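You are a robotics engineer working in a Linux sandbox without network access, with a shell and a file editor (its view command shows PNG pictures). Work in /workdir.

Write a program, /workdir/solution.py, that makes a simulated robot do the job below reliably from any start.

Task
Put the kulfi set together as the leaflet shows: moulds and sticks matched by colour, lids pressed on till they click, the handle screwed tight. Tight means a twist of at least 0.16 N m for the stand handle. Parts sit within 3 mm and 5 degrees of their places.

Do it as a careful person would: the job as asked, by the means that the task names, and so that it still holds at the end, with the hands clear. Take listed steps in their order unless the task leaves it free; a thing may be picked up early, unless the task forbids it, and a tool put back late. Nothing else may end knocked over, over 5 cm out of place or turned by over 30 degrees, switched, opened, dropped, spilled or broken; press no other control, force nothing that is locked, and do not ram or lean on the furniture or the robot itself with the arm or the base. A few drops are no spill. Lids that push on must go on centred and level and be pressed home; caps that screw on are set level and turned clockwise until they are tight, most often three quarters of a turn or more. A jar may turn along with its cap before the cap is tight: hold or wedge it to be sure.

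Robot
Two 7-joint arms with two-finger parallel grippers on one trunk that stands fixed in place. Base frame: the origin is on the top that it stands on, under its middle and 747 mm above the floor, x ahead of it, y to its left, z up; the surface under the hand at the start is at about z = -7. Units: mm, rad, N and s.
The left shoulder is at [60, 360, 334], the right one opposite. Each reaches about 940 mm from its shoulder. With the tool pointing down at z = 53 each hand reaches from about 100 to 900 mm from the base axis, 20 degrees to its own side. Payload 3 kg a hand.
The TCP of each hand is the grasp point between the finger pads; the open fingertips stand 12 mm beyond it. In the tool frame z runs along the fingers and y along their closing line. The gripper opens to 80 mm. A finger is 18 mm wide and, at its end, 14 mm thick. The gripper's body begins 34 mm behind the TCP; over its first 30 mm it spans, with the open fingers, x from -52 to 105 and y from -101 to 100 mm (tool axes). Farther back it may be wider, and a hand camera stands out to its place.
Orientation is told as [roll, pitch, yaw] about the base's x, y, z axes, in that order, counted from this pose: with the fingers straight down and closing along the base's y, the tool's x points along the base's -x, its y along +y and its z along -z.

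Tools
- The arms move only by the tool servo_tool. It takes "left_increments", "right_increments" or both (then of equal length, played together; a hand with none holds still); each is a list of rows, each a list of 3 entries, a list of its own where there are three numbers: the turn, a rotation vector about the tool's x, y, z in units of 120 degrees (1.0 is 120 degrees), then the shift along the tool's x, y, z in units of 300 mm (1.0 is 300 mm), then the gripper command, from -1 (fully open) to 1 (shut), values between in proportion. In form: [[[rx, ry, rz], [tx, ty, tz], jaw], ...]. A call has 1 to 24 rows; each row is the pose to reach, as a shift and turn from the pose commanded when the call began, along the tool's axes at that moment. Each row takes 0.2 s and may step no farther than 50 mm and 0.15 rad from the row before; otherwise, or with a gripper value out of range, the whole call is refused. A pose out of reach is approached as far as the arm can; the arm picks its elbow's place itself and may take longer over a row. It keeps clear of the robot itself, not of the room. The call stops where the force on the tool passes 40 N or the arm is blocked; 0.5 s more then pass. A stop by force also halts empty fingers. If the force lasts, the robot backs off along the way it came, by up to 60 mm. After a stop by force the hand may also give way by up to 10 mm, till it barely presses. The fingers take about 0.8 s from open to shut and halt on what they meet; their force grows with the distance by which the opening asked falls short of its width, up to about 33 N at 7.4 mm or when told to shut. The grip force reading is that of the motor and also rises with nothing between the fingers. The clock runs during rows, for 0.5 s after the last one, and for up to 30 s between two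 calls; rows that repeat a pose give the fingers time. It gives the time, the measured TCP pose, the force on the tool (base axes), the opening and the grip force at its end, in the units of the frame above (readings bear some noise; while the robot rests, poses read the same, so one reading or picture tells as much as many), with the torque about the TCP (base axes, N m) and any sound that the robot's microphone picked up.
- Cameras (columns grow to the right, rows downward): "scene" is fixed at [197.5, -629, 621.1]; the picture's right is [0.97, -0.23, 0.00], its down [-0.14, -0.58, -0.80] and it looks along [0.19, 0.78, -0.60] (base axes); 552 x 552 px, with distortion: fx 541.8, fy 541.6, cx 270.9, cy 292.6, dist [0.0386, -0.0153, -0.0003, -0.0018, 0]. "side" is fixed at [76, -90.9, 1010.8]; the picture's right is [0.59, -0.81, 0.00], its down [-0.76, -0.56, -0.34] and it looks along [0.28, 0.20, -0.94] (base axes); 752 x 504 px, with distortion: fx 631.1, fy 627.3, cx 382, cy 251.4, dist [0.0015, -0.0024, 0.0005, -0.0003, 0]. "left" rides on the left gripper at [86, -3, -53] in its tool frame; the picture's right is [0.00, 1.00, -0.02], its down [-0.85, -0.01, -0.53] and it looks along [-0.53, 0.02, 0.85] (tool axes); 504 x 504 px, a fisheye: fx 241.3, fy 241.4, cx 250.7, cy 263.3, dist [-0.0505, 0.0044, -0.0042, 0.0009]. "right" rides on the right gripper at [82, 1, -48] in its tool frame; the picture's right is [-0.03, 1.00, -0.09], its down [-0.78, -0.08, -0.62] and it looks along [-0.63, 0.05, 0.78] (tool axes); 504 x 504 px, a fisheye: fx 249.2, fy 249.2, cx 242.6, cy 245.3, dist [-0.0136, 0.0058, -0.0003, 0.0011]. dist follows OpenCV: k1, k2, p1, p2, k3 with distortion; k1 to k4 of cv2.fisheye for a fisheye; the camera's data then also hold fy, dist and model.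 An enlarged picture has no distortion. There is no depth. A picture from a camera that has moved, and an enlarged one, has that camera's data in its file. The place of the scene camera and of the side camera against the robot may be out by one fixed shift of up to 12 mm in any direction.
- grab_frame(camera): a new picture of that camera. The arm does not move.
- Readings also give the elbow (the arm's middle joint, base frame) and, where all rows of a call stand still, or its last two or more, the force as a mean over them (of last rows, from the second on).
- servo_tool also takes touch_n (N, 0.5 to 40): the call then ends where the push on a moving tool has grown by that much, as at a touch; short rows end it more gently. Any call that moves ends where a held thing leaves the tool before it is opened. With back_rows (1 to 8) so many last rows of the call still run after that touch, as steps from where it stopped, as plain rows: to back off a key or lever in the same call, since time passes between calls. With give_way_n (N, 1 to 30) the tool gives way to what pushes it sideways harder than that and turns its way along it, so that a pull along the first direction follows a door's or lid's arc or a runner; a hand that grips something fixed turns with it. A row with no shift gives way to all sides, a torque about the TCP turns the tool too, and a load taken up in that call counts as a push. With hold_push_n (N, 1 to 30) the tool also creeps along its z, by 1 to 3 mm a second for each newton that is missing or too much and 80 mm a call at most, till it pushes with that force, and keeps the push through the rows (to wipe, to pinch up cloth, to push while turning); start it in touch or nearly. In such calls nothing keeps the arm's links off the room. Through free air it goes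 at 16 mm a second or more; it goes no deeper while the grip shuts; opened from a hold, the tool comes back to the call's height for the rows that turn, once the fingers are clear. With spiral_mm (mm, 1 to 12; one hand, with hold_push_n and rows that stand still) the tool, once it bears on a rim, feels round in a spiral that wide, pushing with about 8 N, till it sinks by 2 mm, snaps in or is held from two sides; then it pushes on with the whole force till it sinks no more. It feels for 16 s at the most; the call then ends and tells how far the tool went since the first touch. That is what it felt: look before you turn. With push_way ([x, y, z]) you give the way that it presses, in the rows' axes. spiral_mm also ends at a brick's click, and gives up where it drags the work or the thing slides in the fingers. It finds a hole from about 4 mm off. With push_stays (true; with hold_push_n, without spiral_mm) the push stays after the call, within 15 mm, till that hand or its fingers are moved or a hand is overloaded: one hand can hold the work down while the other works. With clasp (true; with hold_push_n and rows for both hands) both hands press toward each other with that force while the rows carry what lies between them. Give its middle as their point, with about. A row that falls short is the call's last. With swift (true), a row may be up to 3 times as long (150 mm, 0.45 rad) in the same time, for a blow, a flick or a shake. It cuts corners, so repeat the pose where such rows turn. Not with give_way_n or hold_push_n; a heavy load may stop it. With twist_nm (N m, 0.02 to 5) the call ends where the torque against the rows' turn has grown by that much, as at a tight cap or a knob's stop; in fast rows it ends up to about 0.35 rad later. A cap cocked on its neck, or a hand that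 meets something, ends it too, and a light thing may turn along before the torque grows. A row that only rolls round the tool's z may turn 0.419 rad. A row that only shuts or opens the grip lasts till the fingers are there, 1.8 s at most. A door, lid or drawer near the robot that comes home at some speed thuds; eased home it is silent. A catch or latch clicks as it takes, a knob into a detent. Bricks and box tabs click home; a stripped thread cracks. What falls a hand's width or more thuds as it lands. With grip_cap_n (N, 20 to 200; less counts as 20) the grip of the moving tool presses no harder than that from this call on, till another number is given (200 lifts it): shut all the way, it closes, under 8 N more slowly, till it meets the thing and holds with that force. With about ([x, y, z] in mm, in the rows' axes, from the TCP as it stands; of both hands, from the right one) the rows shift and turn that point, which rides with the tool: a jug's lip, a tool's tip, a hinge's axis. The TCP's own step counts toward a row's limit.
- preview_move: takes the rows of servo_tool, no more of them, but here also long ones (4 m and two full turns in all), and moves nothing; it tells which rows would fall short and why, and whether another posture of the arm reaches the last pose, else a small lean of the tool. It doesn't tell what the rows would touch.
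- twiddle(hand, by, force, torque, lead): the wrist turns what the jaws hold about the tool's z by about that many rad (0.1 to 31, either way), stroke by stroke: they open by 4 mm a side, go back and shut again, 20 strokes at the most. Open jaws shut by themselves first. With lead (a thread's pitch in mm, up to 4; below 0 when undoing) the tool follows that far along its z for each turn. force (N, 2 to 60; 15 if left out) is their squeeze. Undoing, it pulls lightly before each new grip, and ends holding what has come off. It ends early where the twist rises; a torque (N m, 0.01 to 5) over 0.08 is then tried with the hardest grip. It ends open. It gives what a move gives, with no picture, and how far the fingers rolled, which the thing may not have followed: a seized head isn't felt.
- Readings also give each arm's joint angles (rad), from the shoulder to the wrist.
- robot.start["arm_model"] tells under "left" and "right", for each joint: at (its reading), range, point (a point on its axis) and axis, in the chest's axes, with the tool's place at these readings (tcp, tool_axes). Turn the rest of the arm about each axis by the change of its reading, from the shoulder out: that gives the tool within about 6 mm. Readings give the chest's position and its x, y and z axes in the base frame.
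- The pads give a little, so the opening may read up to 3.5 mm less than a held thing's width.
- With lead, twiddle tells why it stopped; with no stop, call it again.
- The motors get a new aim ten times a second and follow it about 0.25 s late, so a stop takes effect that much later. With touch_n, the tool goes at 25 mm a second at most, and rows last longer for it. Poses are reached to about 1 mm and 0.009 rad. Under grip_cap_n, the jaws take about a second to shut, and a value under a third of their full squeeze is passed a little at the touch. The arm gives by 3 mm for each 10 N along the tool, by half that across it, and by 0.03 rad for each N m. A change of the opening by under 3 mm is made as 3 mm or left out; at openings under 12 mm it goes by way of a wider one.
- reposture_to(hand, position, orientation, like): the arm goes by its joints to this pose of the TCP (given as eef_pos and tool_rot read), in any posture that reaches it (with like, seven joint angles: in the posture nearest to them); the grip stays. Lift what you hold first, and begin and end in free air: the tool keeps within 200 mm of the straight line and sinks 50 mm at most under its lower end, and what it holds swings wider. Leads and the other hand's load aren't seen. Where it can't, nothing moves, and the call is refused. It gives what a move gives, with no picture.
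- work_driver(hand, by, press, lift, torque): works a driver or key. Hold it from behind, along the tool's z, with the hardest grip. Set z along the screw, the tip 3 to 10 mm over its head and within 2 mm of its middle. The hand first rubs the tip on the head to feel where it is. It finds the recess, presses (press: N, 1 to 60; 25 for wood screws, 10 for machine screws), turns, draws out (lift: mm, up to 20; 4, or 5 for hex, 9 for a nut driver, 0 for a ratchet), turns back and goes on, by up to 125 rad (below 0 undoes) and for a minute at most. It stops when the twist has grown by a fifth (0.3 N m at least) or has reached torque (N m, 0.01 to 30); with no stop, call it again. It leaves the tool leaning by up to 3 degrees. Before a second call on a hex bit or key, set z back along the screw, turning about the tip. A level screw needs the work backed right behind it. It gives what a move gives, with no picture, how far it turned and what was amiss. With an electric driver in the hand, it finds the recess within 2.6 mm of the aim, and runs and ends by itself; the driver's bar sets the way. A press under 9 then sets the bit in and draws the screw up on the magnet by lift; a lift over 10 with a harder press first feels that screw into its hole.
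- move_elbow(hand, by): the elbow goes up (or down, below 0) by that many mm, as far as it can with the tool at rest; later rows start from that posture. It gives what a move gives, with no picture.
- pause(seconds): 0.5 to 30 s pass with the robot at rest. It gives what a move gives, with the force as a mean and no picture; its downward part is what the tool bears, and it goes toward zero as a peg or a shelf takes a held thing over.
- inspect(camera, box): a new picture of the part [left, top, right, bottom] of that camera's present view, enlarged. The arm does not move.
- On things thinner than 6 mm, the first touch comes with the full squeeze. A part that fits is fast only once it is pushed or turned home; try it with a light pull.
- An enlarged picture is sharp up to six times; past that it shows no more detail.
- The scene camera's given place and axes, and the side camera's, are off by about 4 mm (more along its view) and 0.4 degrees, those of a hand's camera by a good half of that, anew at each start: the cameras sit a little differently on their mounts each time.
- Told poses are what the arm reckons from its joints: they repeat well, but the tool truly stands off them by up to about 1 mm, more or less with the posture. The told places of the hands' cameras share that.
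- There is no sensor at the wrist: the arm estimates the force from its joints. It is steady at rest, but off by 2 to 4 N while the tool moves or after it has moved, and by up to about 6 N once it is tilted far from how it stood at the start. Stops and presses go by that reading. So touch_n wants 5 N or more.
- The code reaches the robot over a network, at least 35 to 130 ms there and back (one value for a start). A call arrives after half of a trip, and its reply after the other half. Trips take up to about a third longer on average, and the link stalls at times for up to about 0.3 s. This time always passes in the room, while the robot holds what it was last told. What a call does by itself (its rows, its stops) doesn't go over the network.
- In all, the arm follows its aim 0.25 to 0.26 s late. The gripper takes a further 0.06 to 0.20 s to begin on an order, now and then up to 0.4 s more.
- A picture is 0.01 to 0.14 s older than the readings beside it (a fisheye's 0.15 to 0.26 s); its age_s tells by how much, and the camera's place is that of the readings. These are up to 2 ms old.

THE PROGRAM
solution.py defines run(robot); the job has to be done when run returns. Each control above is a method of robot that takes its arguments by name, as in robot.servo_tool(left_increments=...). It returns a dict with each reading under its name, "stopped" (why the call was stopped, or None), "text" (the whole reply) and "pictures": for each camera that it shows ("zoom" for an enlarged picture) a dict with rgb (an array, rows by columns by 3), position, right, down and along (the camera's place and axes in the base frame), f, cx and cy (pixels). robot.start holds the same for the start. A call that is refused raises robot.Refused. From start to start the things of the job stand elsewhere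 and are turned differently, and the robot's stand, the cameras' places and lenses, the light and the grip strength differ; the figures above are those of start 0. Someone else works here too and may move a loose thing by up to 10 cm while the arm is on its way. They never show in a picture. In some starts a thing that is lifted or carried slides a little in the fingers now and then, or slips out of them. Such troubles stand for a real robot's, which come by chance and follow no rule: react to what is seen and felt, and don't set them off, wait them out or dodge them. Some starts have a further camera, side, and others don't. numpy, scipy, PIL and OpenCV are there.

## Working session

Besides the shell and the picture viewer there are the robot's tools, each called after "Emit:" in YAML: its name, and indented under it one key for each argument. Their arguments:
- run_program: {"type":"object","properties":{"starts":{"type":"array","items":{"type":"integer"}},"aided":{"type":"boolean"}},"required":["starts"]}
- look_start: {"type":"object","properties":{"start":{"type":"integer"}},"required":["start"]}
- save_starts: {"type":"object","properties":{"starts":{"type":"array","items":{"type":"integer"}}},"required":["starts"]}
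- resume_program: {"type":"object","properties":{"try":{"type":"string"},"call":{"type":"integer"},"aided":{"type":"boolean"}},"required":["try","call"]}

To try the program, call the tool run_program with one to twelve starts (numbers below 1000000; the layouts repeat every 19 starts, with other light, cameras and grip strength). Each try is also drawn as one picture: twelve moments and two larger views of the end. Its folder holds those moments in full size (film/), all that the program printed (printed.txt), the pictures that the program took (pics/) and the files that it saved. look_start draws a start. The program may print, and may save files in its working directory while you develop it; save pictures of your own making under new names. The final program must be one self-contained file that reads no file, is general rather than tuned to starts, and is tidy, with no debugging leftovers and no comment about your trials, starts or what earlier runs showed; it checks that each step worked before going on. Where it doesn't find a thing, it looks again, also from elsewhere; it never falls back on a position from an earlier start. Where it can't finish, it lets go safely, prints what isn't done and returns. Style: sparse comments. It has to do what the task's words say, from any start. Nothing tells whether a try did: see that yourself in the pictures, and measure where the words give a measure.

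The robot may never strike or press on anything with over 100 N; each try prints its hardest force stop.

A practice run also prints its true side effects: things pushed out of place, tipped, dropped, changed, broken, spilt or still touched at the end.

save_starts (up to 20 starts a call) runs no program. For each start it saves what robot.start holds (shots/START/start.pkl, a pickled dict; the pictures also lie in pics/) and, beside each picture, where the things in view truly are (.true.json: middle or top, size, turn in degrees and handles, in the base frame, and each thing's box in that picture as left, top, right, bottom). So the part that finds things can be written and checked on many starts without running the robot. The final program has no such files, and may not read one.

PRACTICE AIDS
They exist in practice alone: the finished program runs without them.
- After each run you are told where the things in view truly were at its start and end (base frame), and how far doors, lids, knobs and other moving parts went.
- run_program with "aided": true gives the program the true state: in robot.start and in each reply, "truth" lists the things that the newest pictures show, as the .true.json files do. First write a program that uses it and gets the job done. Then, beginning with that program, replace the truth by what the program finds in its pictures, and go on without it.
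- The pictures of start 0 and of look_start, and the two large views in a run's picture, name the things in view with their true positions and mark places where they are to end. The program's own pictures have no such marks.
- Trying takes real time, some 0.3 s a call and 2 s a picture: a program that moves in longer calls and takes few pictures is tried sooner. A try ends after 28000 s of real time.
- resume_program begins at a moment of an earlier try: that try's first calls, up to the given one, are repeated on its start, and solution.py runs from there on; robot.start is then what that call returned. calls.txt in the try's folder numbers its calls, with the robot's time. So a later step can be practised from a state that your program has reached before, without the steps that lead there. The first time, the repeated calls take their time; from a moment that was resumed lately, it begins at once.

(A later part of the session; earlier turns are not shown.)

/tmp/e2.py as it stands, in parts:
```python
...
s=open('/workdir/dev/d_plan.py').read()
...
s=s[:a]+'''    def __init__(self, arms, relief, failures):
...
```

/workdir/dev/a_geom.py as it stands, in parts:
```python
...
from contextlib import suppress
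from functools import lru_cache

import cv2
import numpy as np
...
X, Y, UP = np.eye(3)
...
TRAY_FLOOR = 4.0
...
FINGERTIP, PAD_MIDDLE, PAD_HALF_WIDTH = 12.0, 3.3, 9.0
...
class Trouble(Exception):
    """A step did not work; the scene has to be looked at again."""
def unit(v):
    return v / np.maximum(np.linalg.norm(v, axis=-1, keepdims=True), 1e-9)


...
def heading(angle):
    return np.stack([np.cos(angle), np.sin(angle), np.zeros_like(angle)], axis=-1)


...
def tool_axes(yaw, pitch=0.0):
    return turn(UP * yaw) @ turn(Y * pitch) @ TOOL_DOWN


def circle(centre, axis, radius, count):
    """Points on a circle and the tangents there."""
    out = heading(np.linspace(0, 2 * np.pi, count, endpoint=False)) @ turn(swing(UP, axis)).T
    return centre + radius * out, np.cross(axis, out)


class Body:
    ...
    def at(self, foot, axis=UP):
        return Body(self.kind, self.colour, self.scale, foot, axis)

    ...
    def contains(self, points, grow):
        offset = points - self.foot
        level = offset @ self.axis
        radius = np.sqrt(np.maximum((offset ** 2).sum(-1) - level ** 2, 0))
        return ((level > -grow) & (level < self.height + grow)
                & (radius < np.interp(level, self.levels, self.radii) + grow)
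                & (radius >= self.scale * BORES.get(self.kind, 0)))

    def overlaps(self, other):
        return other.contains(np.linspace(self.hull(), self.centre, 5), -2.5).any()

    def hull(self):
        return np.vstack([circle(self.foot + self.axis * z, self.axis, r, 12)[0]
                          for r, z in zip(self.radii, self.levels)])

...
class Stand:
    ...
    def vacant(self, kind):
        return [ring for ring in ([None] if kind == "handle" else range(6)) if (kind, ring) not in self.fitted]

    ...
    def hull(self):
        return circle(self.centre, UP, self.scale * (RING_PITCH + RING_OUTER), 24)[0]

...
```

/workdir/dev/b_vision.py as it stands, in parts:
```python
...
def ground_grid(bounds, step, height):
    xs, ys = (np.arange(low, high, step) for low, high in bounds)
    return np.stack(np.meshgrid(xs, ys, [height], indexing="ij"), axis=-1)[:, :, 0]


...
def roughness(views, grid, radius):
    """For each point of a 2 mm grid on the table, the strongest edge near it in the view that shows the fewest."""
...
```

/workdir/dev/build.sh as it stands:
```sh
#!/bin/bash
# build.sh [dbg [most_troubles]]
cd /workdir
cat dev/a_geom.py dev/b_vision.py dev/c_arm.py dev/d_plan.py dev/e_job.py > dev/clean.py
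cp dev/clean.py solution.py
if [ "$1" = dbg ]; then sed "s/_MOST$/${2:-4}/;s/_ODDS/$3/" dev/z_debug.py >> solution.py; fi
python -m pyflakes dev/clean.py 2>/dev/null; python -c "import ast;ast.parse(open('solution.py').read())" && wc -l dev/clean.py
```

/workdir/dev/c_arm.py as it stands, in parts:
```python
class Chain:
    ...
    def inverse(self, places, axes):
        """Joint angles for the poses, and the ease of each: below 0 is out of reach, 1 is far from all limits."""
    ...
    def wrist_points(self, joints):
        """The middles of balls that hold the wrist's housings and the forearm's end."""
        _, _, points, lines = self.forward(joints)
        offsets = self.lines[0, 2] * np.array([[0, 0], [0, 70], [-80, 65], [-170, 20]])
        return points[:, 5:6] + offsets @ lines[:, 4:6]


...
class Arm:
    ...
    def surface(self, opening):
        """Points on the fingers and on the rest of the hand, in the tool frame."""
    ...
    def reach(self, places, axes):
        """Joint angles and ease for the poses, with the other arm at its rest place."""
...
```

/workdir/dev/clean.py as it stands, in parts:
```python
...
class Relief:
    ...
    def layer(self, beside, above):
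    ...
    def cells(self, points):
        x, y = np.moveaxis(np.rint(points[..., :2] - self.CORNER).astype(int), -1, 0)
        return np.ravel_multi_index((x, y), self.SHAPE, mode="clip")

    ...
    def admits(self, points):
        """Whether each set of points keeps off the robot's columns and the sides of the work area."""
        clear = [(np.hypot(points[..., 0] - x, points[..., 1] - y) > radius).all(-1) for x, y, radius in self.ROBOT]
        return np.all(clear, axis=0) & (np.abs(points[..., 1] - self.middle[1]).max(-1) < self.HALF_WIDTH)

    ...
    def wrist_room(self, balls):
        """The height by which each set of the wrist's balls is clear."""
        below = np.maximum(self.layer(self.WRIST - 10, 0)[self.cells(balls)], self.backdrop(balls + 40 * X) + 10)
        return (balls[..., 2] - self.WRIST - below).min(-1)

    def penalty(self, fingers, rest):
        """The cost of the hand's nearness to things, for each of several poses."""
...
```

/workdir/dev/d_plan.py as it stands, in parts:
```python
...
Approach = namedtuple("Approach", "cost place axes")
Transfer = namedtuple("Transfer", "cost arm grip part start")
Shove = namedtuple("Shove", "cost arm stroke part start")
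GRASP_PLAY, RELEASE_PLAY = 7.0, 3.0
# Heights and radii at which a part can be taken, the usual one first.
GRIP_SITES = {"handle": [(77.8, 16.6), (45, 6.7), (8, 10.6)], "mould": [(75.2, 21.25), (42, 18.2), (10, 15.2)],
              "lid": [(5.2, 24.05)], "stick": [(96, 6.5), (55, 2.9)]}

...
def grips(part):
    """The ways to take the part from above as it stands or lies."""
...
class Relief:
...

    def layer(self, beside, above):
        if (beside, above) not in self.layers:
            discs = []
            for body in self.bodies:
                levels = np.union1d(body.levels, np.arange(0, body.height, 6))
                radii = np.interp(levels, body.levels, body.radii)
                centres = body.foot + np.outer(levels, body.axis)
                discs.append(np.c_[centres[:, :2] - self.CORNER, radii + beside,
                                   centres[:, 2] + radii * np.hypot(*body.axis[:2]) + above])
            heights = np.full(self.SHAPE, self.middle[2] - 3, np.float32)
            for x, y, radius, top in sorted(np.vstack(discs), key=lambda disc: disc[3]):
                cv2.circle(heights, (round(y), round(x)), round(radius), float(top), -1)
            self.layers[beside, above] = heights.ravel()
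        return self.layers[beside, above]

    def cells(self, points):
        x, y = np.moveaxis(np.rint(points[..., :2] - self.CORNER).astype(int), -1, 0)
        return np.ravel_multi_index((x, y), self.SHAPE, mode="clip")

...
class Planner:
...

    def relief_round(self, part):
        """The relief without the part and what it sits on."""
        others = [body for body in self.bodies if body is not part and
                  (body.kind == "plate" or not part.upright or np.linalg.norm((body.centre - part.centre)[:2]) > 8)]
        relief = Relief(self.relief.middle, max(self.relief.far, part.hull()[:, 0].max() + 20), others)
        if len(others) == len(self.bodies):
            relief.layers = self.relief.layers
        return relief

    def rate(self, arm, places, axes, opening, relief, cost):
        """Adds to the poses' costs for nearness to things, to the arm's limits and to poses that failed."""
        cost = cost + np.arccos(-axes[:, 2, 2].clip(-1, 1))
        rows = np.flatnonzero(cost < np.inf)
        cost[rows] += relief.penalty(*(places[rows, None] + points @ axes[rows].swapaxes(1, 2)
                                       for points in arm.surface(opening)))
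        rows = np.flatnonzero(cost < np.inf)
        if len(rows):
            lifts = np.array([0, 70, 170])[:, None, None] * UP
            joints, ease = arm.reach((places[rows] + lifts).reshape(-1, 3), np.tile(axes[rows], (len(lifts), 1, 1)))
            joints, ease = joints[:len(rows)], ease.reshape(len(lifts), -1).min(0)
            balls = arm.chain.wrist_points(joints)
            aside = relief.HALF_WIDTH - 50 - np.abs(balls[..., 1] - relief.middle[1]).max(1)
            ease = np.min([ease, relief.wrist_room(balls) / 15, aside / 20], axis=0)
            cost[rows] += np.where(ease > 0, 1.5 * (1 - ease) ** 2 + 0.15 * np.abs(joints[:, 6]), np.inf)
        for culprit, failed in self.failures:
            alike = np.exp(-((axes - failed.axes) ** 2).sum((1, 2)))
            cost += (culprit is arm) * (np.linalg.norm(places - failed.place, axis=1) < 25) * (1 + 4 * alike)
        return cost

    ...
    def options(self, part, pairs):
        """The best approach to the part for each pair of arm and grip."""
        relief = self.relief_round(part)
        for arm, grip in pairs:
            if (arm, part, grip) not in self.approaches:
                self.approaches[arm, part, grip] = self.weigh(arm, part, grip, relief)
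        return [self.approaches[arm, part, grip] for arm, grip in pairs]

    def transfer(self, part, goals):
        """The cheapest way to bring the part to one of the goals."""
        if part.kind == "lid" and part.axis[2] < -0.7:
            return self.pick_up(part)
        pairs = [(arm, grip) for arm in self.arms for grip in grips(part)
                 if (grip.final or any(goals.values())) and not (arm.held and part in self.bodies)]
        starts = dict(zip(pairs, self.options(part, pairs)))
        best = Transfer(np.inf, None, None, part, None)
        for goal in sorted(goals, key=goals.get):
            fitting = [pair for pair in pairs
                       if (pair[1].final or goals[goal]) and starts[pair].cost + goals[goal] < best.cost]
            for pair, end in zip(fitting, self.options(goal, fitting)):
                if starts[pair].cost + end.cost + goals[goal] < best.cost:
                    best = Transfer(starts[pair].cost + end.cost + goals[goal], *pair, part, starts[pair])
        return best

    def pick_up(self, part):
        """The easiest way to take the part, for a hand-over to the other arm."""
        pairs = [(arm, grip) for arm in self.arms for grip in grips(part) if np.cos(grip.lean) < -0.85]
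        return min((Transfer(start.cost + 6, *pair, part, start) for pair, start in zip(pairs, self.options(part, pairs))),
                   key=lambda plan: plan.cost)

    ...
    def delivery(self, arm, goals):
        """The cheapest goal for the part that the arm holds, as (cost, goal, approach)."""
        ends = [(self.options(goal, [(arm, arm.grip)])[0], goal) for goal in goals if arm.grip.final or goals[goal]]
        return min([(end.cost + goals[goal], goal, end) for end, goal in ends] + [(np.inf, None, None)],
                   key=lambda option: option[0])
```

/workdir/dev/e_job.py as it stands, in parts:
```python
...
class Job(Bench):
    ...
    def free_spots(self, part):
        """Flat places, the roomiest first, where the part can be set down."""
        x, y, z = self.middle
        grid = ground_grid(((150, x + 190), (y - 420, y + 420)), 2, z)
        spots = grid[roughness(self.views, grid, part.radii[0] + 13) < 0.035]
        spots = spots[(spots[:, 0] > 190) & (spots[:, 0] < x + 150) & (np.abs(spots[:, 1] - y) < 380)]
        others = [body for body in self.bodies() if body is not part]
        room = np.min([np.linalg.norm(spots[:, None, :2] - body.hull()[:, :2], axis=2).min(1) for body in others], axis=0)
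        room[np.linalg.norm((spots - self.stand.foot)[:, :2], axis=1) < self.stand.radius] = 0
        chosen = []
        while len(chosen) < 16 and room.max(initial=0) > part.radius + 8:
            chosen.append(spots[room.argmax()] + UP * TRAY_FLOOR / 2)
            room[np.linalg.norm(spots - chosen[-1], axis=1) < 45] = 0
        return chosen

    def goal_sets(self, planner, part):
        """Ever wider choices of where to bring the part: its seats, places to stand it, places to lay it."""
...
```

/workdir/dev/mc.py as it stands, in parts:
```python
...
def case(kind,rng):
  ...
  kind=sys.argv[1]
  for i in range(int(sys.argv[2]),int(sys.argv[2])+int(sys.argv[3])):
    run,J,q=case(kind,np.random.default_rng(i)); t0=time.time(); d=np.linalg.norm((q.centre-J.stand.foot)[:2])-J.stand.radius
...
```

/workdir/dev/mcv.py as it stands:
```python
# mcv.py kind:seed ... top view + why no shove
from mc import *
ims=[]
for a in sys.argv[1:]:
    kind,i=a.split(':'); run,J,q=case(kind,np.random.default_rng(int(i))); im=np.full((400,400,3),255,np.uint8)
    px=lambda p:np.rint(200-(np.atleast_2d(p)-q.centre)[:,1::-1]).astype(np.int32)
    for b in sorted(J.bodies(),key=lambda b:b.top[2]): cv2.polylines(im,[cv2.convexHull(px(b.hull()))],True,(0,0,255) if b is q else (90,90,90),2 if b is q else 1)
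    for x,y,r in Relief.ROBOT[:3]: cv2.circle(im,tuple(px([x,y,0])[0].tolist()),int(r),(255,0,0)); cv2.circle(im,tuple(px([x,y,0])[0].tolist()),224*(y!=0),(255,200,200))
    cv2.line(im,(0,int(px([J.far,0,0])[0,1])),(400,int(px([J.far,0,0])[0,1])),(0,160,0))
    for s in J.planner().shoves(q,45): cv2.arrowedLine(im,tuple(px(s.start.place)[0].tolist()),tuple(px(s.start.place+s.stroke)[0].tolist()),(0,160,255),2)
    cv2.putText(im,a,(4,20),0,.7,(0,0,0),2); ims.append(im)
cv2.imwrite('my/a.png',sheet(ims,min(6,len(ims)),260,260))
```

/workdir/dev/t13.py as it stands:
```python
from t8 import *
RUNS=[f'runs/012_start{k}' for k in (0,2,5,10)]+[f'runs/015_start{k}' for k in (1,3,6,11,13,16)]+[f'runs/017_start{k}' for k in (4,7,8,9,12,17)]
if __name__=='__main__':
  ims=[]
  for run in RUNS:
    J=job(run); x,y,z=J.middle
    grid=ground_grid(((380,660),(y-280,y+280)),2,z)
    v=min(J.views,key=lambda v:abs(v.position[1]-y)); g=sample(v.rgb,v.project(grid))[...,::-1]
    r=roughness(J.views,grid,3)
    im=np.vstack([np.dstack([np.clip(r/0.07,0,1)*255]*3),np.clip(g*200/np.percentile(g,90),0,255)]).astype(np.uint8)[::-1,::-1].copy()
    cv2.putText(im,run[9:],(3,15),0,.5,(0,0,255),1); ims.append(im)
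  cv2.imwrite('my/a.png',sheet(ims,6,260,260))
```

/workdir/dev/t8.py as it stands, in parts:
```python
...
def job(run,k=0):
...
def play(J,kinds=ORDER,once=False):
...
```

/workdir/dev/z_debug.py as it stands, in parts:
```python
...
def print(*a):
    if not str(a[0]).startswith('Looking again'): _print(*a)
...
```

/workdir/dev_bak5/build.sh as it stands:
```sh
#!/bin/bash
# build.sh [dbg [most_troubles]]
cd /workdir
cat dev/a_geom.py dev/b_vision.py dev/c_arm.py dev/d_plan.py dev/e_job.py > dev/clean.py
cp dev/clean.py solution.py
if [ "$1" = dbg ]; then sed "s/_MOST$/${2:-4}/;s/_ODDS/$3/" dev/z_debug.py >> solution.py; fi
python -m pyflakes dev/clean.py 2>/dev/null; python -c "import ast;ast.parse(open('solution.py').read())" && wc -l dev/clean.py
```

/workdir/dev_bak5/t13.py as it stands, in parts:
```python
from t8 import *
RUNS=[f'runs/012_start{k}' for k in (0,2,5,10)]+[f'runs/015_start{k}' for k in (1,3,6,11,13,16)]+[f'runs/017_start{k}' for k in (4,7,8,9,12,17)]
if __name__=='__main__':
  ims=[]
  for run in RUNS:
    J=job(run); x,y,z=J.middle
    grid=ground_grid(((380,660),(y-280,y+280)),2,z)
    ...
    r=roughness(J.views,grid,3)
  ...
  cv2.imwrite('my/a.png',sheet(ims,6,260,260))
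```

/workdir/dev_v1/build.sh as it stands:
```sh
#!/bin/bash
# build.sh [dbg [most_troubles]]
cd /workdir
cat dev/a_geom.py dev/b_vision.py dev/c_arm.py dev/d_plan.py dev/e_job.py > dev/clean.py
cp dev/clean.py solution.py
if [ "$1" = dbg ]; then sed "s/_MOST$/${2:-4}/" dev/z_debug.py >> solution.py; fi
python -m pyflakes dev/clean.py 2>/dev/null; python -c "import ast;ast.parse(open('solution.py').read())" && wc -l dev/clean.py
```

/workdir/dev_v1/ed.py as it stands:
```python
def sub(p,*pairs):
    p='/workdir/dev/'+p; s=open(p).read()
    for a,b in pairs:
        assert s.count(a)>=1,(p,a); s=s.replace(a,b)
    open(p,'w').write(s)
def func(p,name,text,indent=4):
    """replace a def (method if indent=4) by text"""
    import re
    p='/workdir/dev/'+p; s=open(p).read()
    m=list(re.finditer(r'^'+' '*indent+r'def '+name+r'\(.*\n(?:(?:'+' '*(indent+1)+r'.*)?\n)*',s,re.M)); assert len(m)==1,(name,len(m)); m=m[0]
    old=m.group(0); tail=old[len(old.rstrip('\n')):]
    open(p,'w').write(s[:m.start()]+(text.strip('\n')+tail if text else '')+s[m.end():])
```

View /workdir/my/a.png

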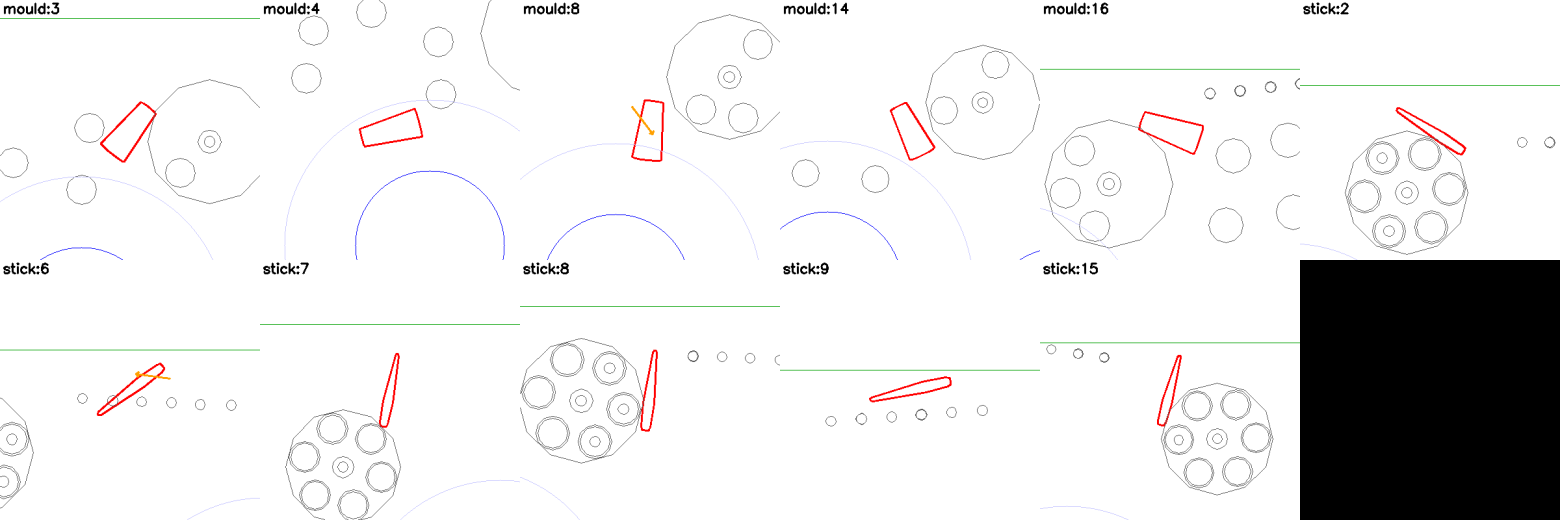

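```bash
cd /workdir && export OMP_NUM_THREADS=1 && cat > /tmp/e6.py <<'EOF'
import sys; sys.path.insert(0,'/workdir/dev')
from ed import *
func('d_plan.py','shoves','''
    def shoves(self, part):
        """Ways to push the part along the table with shut fingers. Each tells where the part should end up."""
        relief = self.relief_round(part)
        yaw, pitch, gap = (v.ravel() for v in np.meshgrid(np.radians(np.arange(0, 360, 15)),
                                                          [-0.55, -0.3, 0, 0.2, 0.4], [0, 12]))
        axes = np.array([tool_axes(*angles) for angles in zip(yaw, pitch)])
        share = 0.2 if part.upright else 0.5 if part.kind in ("mould", "lid") else 0.8
        for way, length in product(heading(np.arctan2(part.axis[1], part.axis[0]) + np.arange(8) * np.pi / 4), (45, 90)):
            stages = [part.at(part.foot + shift * way, part.axis) for shift in range(15, length + 1, 15)]
            if any(stage.overlaps(body) and not (stage is stages[0] and part.overlaps(body))
                   for stage, body in product(stages, relief.bodies)):
                continue
            behind = part.foot + share * part.height * part.axis - np.outer(np.arange(0, 140, 2), way)
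            places = behind[part.contains(behind, 17)][-1] - 4 * UP - np.outer(gap, way) - FINGERTIP * axes[:, :, 2]
            stroke = (length + 8) * way
            for arm in self.free_arms():
                cost = self.rate(arm, places, axes, 0, self.relief, gap / 12)
                for progress in (0.5, 1):
                    cost = self.rate(arm, places + progress * stroke, axes, 0, relief, cost)
                start = Approach(cost.min() / 3, places[cost.argmin()], axes[cost.argmin()])
                if start.cost < np.inf:
                    yield Shove(start.cost + 5 + length / 15, arm, stroke, stages[-1], start)
''')
func('d_plan.py','pick_up','''
    def pick_ups(self, part):
        """The possible ways to take the part, the easiest first."""
        pairs = list(product(self.free_arms(), grips(part)))
        plans = [Transfer(start.cost, *pair, part, start) for pair, start in zip(pairs, self.options(part, pairs))]
        return sorted((plan for plan in plans if plan.cost < np.inf), key=lambda plan: plan.cost)
''')
sub('d_plan.py',('''    def relief_round(self''','''    def free_arms(self):
        return [arm for arm in self.arms if not arm.held]

    def relief_round(self'''),
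('''        if part.kind == "lid" and part.axis[2] < -0.7:
            return self.pick_up(part)
''','''        best = Transfer(np.inf, None, None, part, None)
        if part.kind == "lid" and part.axis[2] < -0.7:
            return next((plan for plan in self.pick_ups(part) if np.cos(plan.grip.lean) < -0.85), best)
'''),
('''        best = Transfer(np.inf, None, None, part, None)
        for goal in''','''        for goal in'''),
('(55, 2.9)]','(60, 2.9), (25, 2.9)]'),
('''        for culprit, failed in self.failures:''','''        for culprit, failed in self.failures:'''),
('''            for pair, end in zip(fitting, self.options(goal, fitting)):''','''            for pair, end in zip(fitting, self.options(goal, fitting) if fitting else []):'''),
)
sub('a_geom.py',('import lru_cache\n','import lru_cache\nfrom itertools import product\n'),
('''        return np.vstack([circle(self.foot + self.axis * z, self.axis, r, 12)[0]
                          for r, z in zip(self.radii, self.levels)])''','''        around = circle(0, self.axis, self.radii[:, None, None], 12)[0]
        return (self.foot + self.levels[:, None, None] * self.axis + around).reshape(-1, 3)'''))
func('e_job.py','choose','''
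    def best_transfer(self, planner, parts):
        """The easiest transfer of one of the parts, by way of stopovers where no arm can do it in one go."""
        choices = {part: self.goal_sets(planner, part) for part in parts}
        for good_enough in (7, 18, np.inf):
            best = min((planner.transfer(part, next(goals)) for part, goals in choices.items()),
                       key=lambda plan: plan.cost, default=NO_TRANSFER)
            if best.cost < good_enough:
                break
        return best

    def best_shove(self, planner, part):
        """The shove after which the part is easiest to take, or else nearest to a roomy place."""
        later = self.planner(without=part)
        *_, goals = self.goal_sets(later, part)
        spots, best = self.free_spots(part)[:6], NO_TRANSFER
        for shove in planner.shoves(part):
            front = part.centre + unit(shove.stroke) * ((part.hull() - part.centre) @ unit(shove.stroke)).max()
            track = np.linspace(front, front + shove.stroke, int(np.linalg.norm(shove.stroke) / 2))[4:-4] * [1, 1, 0]
            rim = roughness(self.views, track[:, None] + [self.middle[2] * UP] * 3, 1).max() > 0.06
            remoteness = min((np.linalg.norm(shove.part.centre - spot) for spot in spots), default=0)
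            cost = shove.cost + 15 * rim + min(later.transfer(shove.part, goals).cost, 30 + remoteness / 5)
            if cost < best.cost:
                best = shove._replace(cost=cost)
        return best

    def choose(self, kind):
        """What to do next. Fallen parts come first, because the stand is more in the way the fuller it is."""
        planner = self.planner()
        parts = [part for part in self.loose if part.kind == kind]
        if not parts:
            raise Trouble(f"no further {kind} is to be seen")
        free = [part for part in parts if planner.pick_ups(part)]
        best = self.best_transfer(planner, [part for part in free if not part.upright])
        if best.cost > 24 or best.start.cost > 6:
            best = min(best, self.best_transfer(planner, [part for part in free if part.upright]), key=COST)
        if best.cost > 24:
            best = min(best, *(self.best_shove(planner, part) for part in parts), key=COST)
        if best.cost == np.inf:
            raise Trouble(f"no {kind} can be reached")
        return best
''')
sub('d_plan.py',('        best = Transfer(np.inf, None, None, part, None)\n','        best = NO_TRANSFER\n'),
('GRASP_PLAY, RELEASE_PLAY =','NO_TRANSFER = Transfer(np.inf, None, None, None, None)\nCOST = itemgetter(0)\nGRASP_PLAY, RELEASE_PLAY ='),
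('key=lambda plan: plan.cost)','key=COST)'),
('''[(np.inf, None, None)],
                   key=lambda option: option[0])''','[(np.inf, None, None)], key=COST)'))
sub('e_job.py',('key=lambda plan: plan.cost,','key=COST,'))
sub('a_geom.py',('import product\n','import product\nfrom operator import itemgetter\n'))
sub('mcv.py',('shoves(q,45)','shoves(q)'))
sub('mc.py',("for i in range(int(sys.argv[2]),int(sys.argv[2])+int(sys.argv[3])):","for i in eval(sys.argv[2]):"))
EOF
python /tmp/e6.py && dev/build.sh && (timeout 570 python dev/mc.py mould 3,4,8,14,16 > /tmp/m1.txt 2>&1 & timeout 570 python dev/mc.py stick 2,7,8,9,15,6 > /tmp/m2.txt 2>&1; wait); cat /tmp/m1.txt; echo; cat /tmp/m2.txt
```

```text
1743 dev/clean.py
3 L8 355,285 d28  FAIL no mould can be reached 25s
4 L7 237,421 d182  FAIL no mould can be reached 29s
8 L7 304,307 d51  FAIL no mould can be reached 73s
14 L5 300,233 d31  FAIL no mould can be reached 107s
16 L13 396,102 d27 SHOVE(125) FAIL no mould can be reached 50s

2 L9 458,145 d8  FAIL no stick can be reached 23s
7 L17 422,-191 d50 r109w6(9/1) >lay r67w13(3/2) 42s
8 L7 402,79 d11  FAIL no stick can be reached 20s
9 L6 506,277 d237 SHOVE(100) SHOVE(118) SHOVE(102) SHOVE(119) FAIL loop 87s
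15 L12 462,201 d18  FAIL no stick can be reached 29s
6 L11 449,-154 d167  FAIL no stick can be reached 19s
```

```bash
cd /workdir && export OMP_NUM_THREADS=1 && cat > dev/mcw.py <<'EOF'
from mc import *
from collections import Counter
def reasons(J,arm,places,axes,opening,relief):
    F,R=(places[:,None]+pts@axes.swapaxes(1,2) for pts in arm.surface(opening)); L=relief.layer(.5,.5)
    out=np.array(['ok']*len(places),object)
    for lift in (170,70,0):
        j,e=arm.reach(places+lift*UP,axes); out[e<=0]='other'
    for lift in (170,70,0):
        j,e=arm.chain.inverse(places+lift*UP,axes); out[e<=0]=f'ik{lift}'
    out[(out=='ok')&(relief.wrist_room(arm.chain.wrist_points(j))<=0)]='wrist'
    out[~np.isfinite(relief.penalty(F,R))]='slope'; out[~relief.admits(R)]='column'
    out[(L[relief.cells(R)]>=R[...,2]).any(1)]='body'; out[(L[relief.cells(F)]>=F[...,2]).any(1)]='finger'; out[R[...,2].min(1)<J.middle[2]+18]='low'
    return out
for a in sys.argv[1:]:
    kind,i=a.split(':'); run,J,q=case(kind,np.random.default_rng(int(i)))
    for p in [p for p in J.loose if p.kind==kind and p is not q]:
        J.loose.remove(p); J.stand.fitted.add((kind,[r for r in J.stand.vacant(kind) if J.stand.colours[r]==p.colour][0]))
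    P=J.planner(); rate=P.rate; log=[]
    def spy(arm,places,axes,opening,relief,cost):
        ok=np.isfinite(cost)
        if ok.any(): log.append((arm.side[0],places[0],Counter(reasons(J,arm,places[ok],axes[ok],opening,relief))))
        return rate(arm,places,axes,opening,relief,cost)
    P.rate=spy; n=len(P.pick_ups(q)); print(a,'pickups',n,[dict(sum((c for s,_,c in log if s==k),Counter())) for k in 'lr']); log.clear()
    n=len(list(P.shoves(q))); print('  shoves',n,[dict(sum((c for s,_,c in log if s==k),Counter())) for k in 'lr'])
EOF
python dev/mcw.py mould:3 mould:4 mould:8 mould:14 mould:16
```

```text
mould:3 pickups 0 [{'low': 72, 'finger': 100, 'body': 62, 'column': 8, 'ik0': 18}, {'low': 78, 'finger': 94, 'body': 61, 'column': 9, 'ik0': 15, 'other': 3}]
  shoves 0 [{'low': 384, 'finger': 1426, 'body': 104, 'ik0': 2, 'column': 4}, {'low': 384, 'finger': 1426, 'body': 104, 'column': 6}]
mould:4 pickups 0 [{'low': 69, 'column': 191}, {'low': 80, 'column': 180}]
  shoves 0 [{'low': 768, 'finger': 1812, 'ik0': 399, 'column': 671, 'ik70': 166, 'body': 24, 'ok': 50}, {'low': 768, 'finger': 1812, 'ik0': 562, 'column': 668, 'body': 26, 'ok': 2, 'other': 4}]
mould:8 pickups 6 [{'low': 69, 'body': 48, 'ik0': 34, 'column': 54, 'ik70': 2, 'finger': 53}, {'low': 80, 'body': 47, 'column': 58, 'ok': 13, 'ik0': 5, 'other': 12, 'finger': 45}]
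  shoves 0 [{'low': 576, 'finger': 1848, 'body': 330, 'ok': 34, 'ik0': 69, 'ik170': 3, 'ik70': 30, 'column': 24}, {'low': 576, 'finger': 1848, 'body': 338, 'ik0': 84, 'ok': 17, 'column': 30, 'other': 4}]
mould:14 pickups 0 [{'low': 93, 'finger': 173, 'body': 4}, {'low': 91, 'finger': 175, 'body': 4}]
  shoves 0 [{'low': 480, 'finger': 1876, 'body': 44, 'ok': 9}, {'low': 480, 'finger': 1876, 'body': 38, 'ok': 4, 'wrist': 2, 'ik0': 4}]
mould:16 pickups 0 [{'low': 72, 'finger': 106, 'body': 82}, {'low': 69, 'finger': 109, 'body': 82}]
  shoves 1 [{'low': 192, 'finger': 698, 'body': 56, 'ik0': 12, 'wrist': 2, 'ok': 4}, {'low': 192, 'finger': 704, 'body': 59, 'ok': 19, 'ik0': 4}]
```

```bash
cd /workdir && export OMP_NUM_THREADS=1 && cat > /tmp/e7.py <<'EOF'
import sys; sys.path.insert(0,'/workdir/dev')
from ed import *
func('d_plan.py','layer','''
    def layer(self, beside, above):
        """The heights with a margin beside and above all things, which are drawn slice by slice."""
        if (beside, above) not in self.layers:
            slices = []
            for body in self.bodies:
                levels = np.union1d(body.levels, np.arange(0, body.height, 4))
                sine, bearing = np.hypot(*body.axis[:2]), np.degrees(np.arctan2(*body.axis[:2]))
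                for level, radius in zip(levels, np.interp(levels, body.levels, body.radii)):
                    x, y, z = body.foot + level * body.axis - np.r_[self.CORNER, 0]
                    size = round(radius * abs(body.axis[2]) + 2 * sine + beside), round(radius + beside)
                    slices.append((z + radius * sine + above, (round(y), round(x)), size, bearing))
            heights = np.full(self.SHAPE, self.middle[2] - 3, np.float32)
            for top, centre, size, bearing in sorted(slices):
                cv2.ellipse(heights, centre, size, bearing, 0, 360, float(top), -1)
            self.layers[beside, above] = heights.ravel()
        return self.layers[beside, above]
''')
sub('d_plan.py',('[0, 12]))','[0, 10, 20]))'),('gap / 12)','gap / 10)'),('behind[part.contains(behind, 17)]','behind[part.contains(behind, 15)]'),
('''            stroke = (length + 8) * way
''','''            strokes = np.outer(length + 5 + gap / 2, way)
'''),('progress * stroke,','progress * strokes,'),
('''                start = Approach(cost.min() / 3, places[cost.argmin()], axes[cost.argmin()])
                if start.cost < np.inf:
                    yield Shove(start.cost + 5 + length / 15, arm, stroke, stages[-1], start)''','''                row = cost.argmin()
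                if cost[row] < np.inf:
                    start = Approach(cost[row] / 3, places[row], axes[row])
                    yield Shove(start.cost + 5 + length / 15, arm, strokes[row], stages[-1], start)'''),
('np.arange(8) * np.pi / 4), (45, 90)):','np.arange(16) * np.pi / 8), (30, 60, 90)):'))
EOF
python /tmp/e7.py && dev/build.sh && python dev/mcw.py mould:3 mould:4 mould:14 | grep shoves; cat > /tmp/w.py <<'EOF'
import sys; sys.path.insert(0,'/workdir/dev')
from mc import *
import cProfile,pstats
kind='mould'; run,J,q=case(kind,np.random.default_rng(8))
for p in [p for p in J.loose if p.kind==kind and p is not q]:
    J.loose.remove(p); J.stand.fitted.add((kind,[r for r in J.stand.vacant(kind) if J.stand.colours[r]==p.colour][0]))
P=J.planner(); print([(p.arm.side,round(np.degrees(p.grip.lean)),round(p.grip.width),round(p.cost)) for p in P.pick_ups(q)])
print(J.middle,J.stand.vacant(kind),[s[:2].round().tolist() for s in J.free_spots(q)])
pr=cProfile.Profile(); pr.enable()
for g in J.goal_sets(P,q): print(len(g),sorted({(*b.centre[:2].round(-1).tolist(),bool(b.upright)) for b in g}),P.transfer(q,g).cost)
pr.disable(); pstats.Stats(pr).sort_stats('cumtime').print_stats(14)
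EOF
python /tmp/w.py | cut -c1-400 | grep -v "^$" | sed 's/\/workdir\/dev\///'
```

```text
1746 dev/clean.py
  shoves 3 [{'low': 1728, 'finger': 6069, 'body': 658, 'ok': 19, 'ik70': 9, 'ik0': 84, 'column': 87}, {'low': 1728, 'finger': 6066, 'body': 654, 'ik0': 72, 'column': 96, 'other': 24}]
  shoves 0 [{'low': 3456, 'finger': 5247, 'column': 4710, 'body': 261, 'ik0': 2599, 'ik70': 1007, 'ok': 260}, {'low': 3456, 'finger': 5247, 'column': 4749, 'body': 297, 'ik0': 3318, 'other': 213, 'ok': 13}]
  shoves 6 [{'low': 2160, 'finger': 6366, 'body': 1765, 'ok': 297, 'ik0': 325, 'ik70': 62, 'ik170': 7, 'column': 103}, {'low': 2160, 'finger': 6370, 'body': 1724, 'ok': 188, 'ik0': 279, 'other': 114, 'wrist': 45, 'ik170': 3, 'ik70': 1, 'column': 101}]
[('right', -85, 46, 1), ('right', -79, 46, 2), ('right', -91, 46, 2), ('right', -97, 46, 2), ('right', -73, 39, 4), ('right', -103, 46, 4)]
[387. 187.  -2.] [4] [[192.0, 567.0], [512.0, 553.0], [192.0, 521.0], [466.0, 553.0], [192.0, 475.0], [288.0, 515.0], [490.0, 513.0], [350.0, 519.0], [192.0, 429.0], [320.0, 483.0], [500.0, 469.0], [366.0, 475.0], [192.0, 383.0], [192.0, 337.0], [420.0, 407.0], [192.0, 291.0]]
1 [(370.0, 120.0, True)] inf
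17 [(190.0, 290.0, True), (190.0, 340.0, True), (190.0, 380.0, True), (190.0, 430.0, True), (190.0, 470.0, True), (190.0, 520.0, True), (190.0, 570.0, True), (290.0, 510.0, True), (320.0, 480.0, True), (350.0, 520.0, True), (370.0, 120.0, True), (370.0, 470.0, True), (420.0, 410.0, True), (470.0, 550.0, True), (490.0, 510.0, True), (500.0, 470.0, True), (510.0, 550.0, True)] inf
42 [(190.0, 290.0, True), (190.0, 340.0, True), (190.0, 380.0, True), (190.0, 430.0, True), (190.0, 470.0, False), (190.0, 470.0, True), (190.0, 520.0, False), (190.0, 520.0, True), (190.0, 570.0, False), (190.0, 570.0, True), (290.0, 510.0, False), (290.0, 510.0, True), (320.0, 480.0, True), (350.0, 520.0, True), (370.0, 120.0, True), (370.0, 470.0, True), (420.0, 410.0, True), (470.0, 550.0, Fal
         20309092 function calls in 28.156 seconds
   Ordered by: cumulative time
   List reduced from 242 to 14 due to restriction <14>
   ncalls  tottime  percall  cumtime  percall filename:lineno(function)
       67    0.045    0.001   27.676    0.413 clean.py:1093(transfer)
        4    0.000    0.000   26.916    6.729 clean.py:1423(goal_sets)
        2    0.001    0.000   26.430   13.215 clean.py:1139(extended)
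      506    0.039    0.000   26.196    0.052 clean.py:1085(options)
     8081    0.277    0.000   25.970    0.003 clean.py:1076(weigh)
     8081    0.227    0.000   24.287    0.003 clean.py:1056(rate)
     2967    0.142    0.000   13.264    0.004 clean.py:815(reach)
     2967    1.462    0.000   12.919    0.004 clean.py:726(inverse)
     8081    0.503    0.000    8.759    0.001 clean.py:1024(penalty)
    44505    3.074    0.000    6.568    0.000 clean.py:715(forward)
     8081    2.952    0.000    3.140    0.000 clean.py:1009(admits)
     8081    0.065    0.000    2.902    0.000 {built-in method builtins.sum}
    56567    2.620    0.000    2.838    0.000 clean.py:1028(<genexpr>)
```

```bash
cd /workdir && export OMP_NUM_THREADS=1 && cat > /tmp/e8.py <<'EOF'
import sys; sys.path.insert(0,'/workdir/dev')
from ed import *
sub('e_job.py',('''        chosen = []
        while len(chosen) < 16 and room.max(initial=0) > part.radius + 8:
            chosen.append(spots[room.argmax()] + UP * TRAY_FLOOR / 2)
            room[np.linalg.norm(spots - chosen[-1], axis=1) < 45] = 0
        return chosen
''','''        merit = np.where(room > part.radius + 8, np.minimum(room, 100), -np.inf)
        for arm in self.arms:
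            merit += np.interp(np.linalg.norm((spots - arm.chain.shoulder)[:, :2], axis=1),
                               [180, 340, 680, 800], [-150, 0, 0, -30])
        chosen = []
        while len(chosen) < 16 and np.isfinite(merit).any():
            chosen.append(spots[merit.argmax()] + UP * TRAY_FLOOR / 2)
            apart = np.linalg.norm(spots - chosen[-1], axis=1)
            merit -= np.where(apart < 45, np.inf, np.maximum(200 - apart, 0) / 5)
        return chosen
'''),('Flat places, the roomiest first,','Flat places, the roomiest and handiest first,'),
('(spots[:, 0] < x + 150)','(spots[:, 0] < self.far - 40)'),('''        x, y, z = self.middle
        grid = ground_grid(((150, x + 190),''','''        _, y, z = self.middle
        grid = ground_grid(((150, self.far),'''),
('''        for shove in planner.shoves(part):
''','''        for shove in sorted(planner.shoves(part), key=COST):
            if shove.cost + 5 > best.cost:
                break
'''))
EOF
python /tmp/e8.py && dev/build.sh && cat > /tmp/w.py <<'EOF'
import sys; sys.path.insert(0,'/workdir/dev')
from t13 import *
import re
for run in RUNS:
    J=job(run); o=play(J); print(run[9:],'stops',o.count('['),'max',max(map(float,re.findall(r'\((\d+\.\d)\)',o))),o[o.find('TROUBLE'):] if 'TROUBLE' in o else '',end='; ',flush=True)
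EOF
(timeout 570 python dev/mc.py mould 3,8,14,16,1,2,5,7,13 > /tmp/m1.txt 2>&1 & timeout 570 python /tmp/w.py > /tmp/m2.txt 2>&1; wait); cat /tmp/m1.txt; echo; cat /tmp/m2.txt
```

```text
1753 dev/clean.py
3 L8 355,285 d28 SHOVE(22) l109w46(9/2) >lay l85w46(3/0) 77s
8 L7 304,307 d51 r-85w46(9/1) >lay l85w46(3/1) 45s
14 L5 300,233 d31 SHOVE(71) SHOVE(25) r67w42(12/3) >up 87s
16 L13 396,102 d27 SHOVE(46) SHOVE(47) SHOVE(50) SHOVE(48) FAIL loop 108s
1 L11 271,209 d46 r-85w33(17/3) >lay l85w46(9/1) >up 61s
2 L9 443,293 d44 l109w39(12/3) >lay l91w45(3/1) 56s
5 L4 420,329 d80 l103w43(14/1) >lay l-43w43(7/1) 53s
7 L17 353,-241 d44 l-85w30(10/2) >lay l-43w42(3/2) 63s

start0 stops 1 max 5.8 ; start2 stops 1 max 5.2 ; start5 stops 1 max 10.2 ; start10 stops 2 max 7.9 ; start1 stops 2 max 10.1 ; start3 stops 1 max 7.1 ; start6 stops 3 max 7.7 ; start11 stops 3 max 8.4 ; start13 stops 2 max 9.9 ; start16 stops 2 max 6.0 ; start4 stops 0 max 6.1 ; start7 stops 0 max 4.2 ; 
```

```bash
cd /workdir
dev/build.sh dbg 18 "mould=.15,lid=.4,stick=.4"
```

```text
1753 dev/clean.py
```

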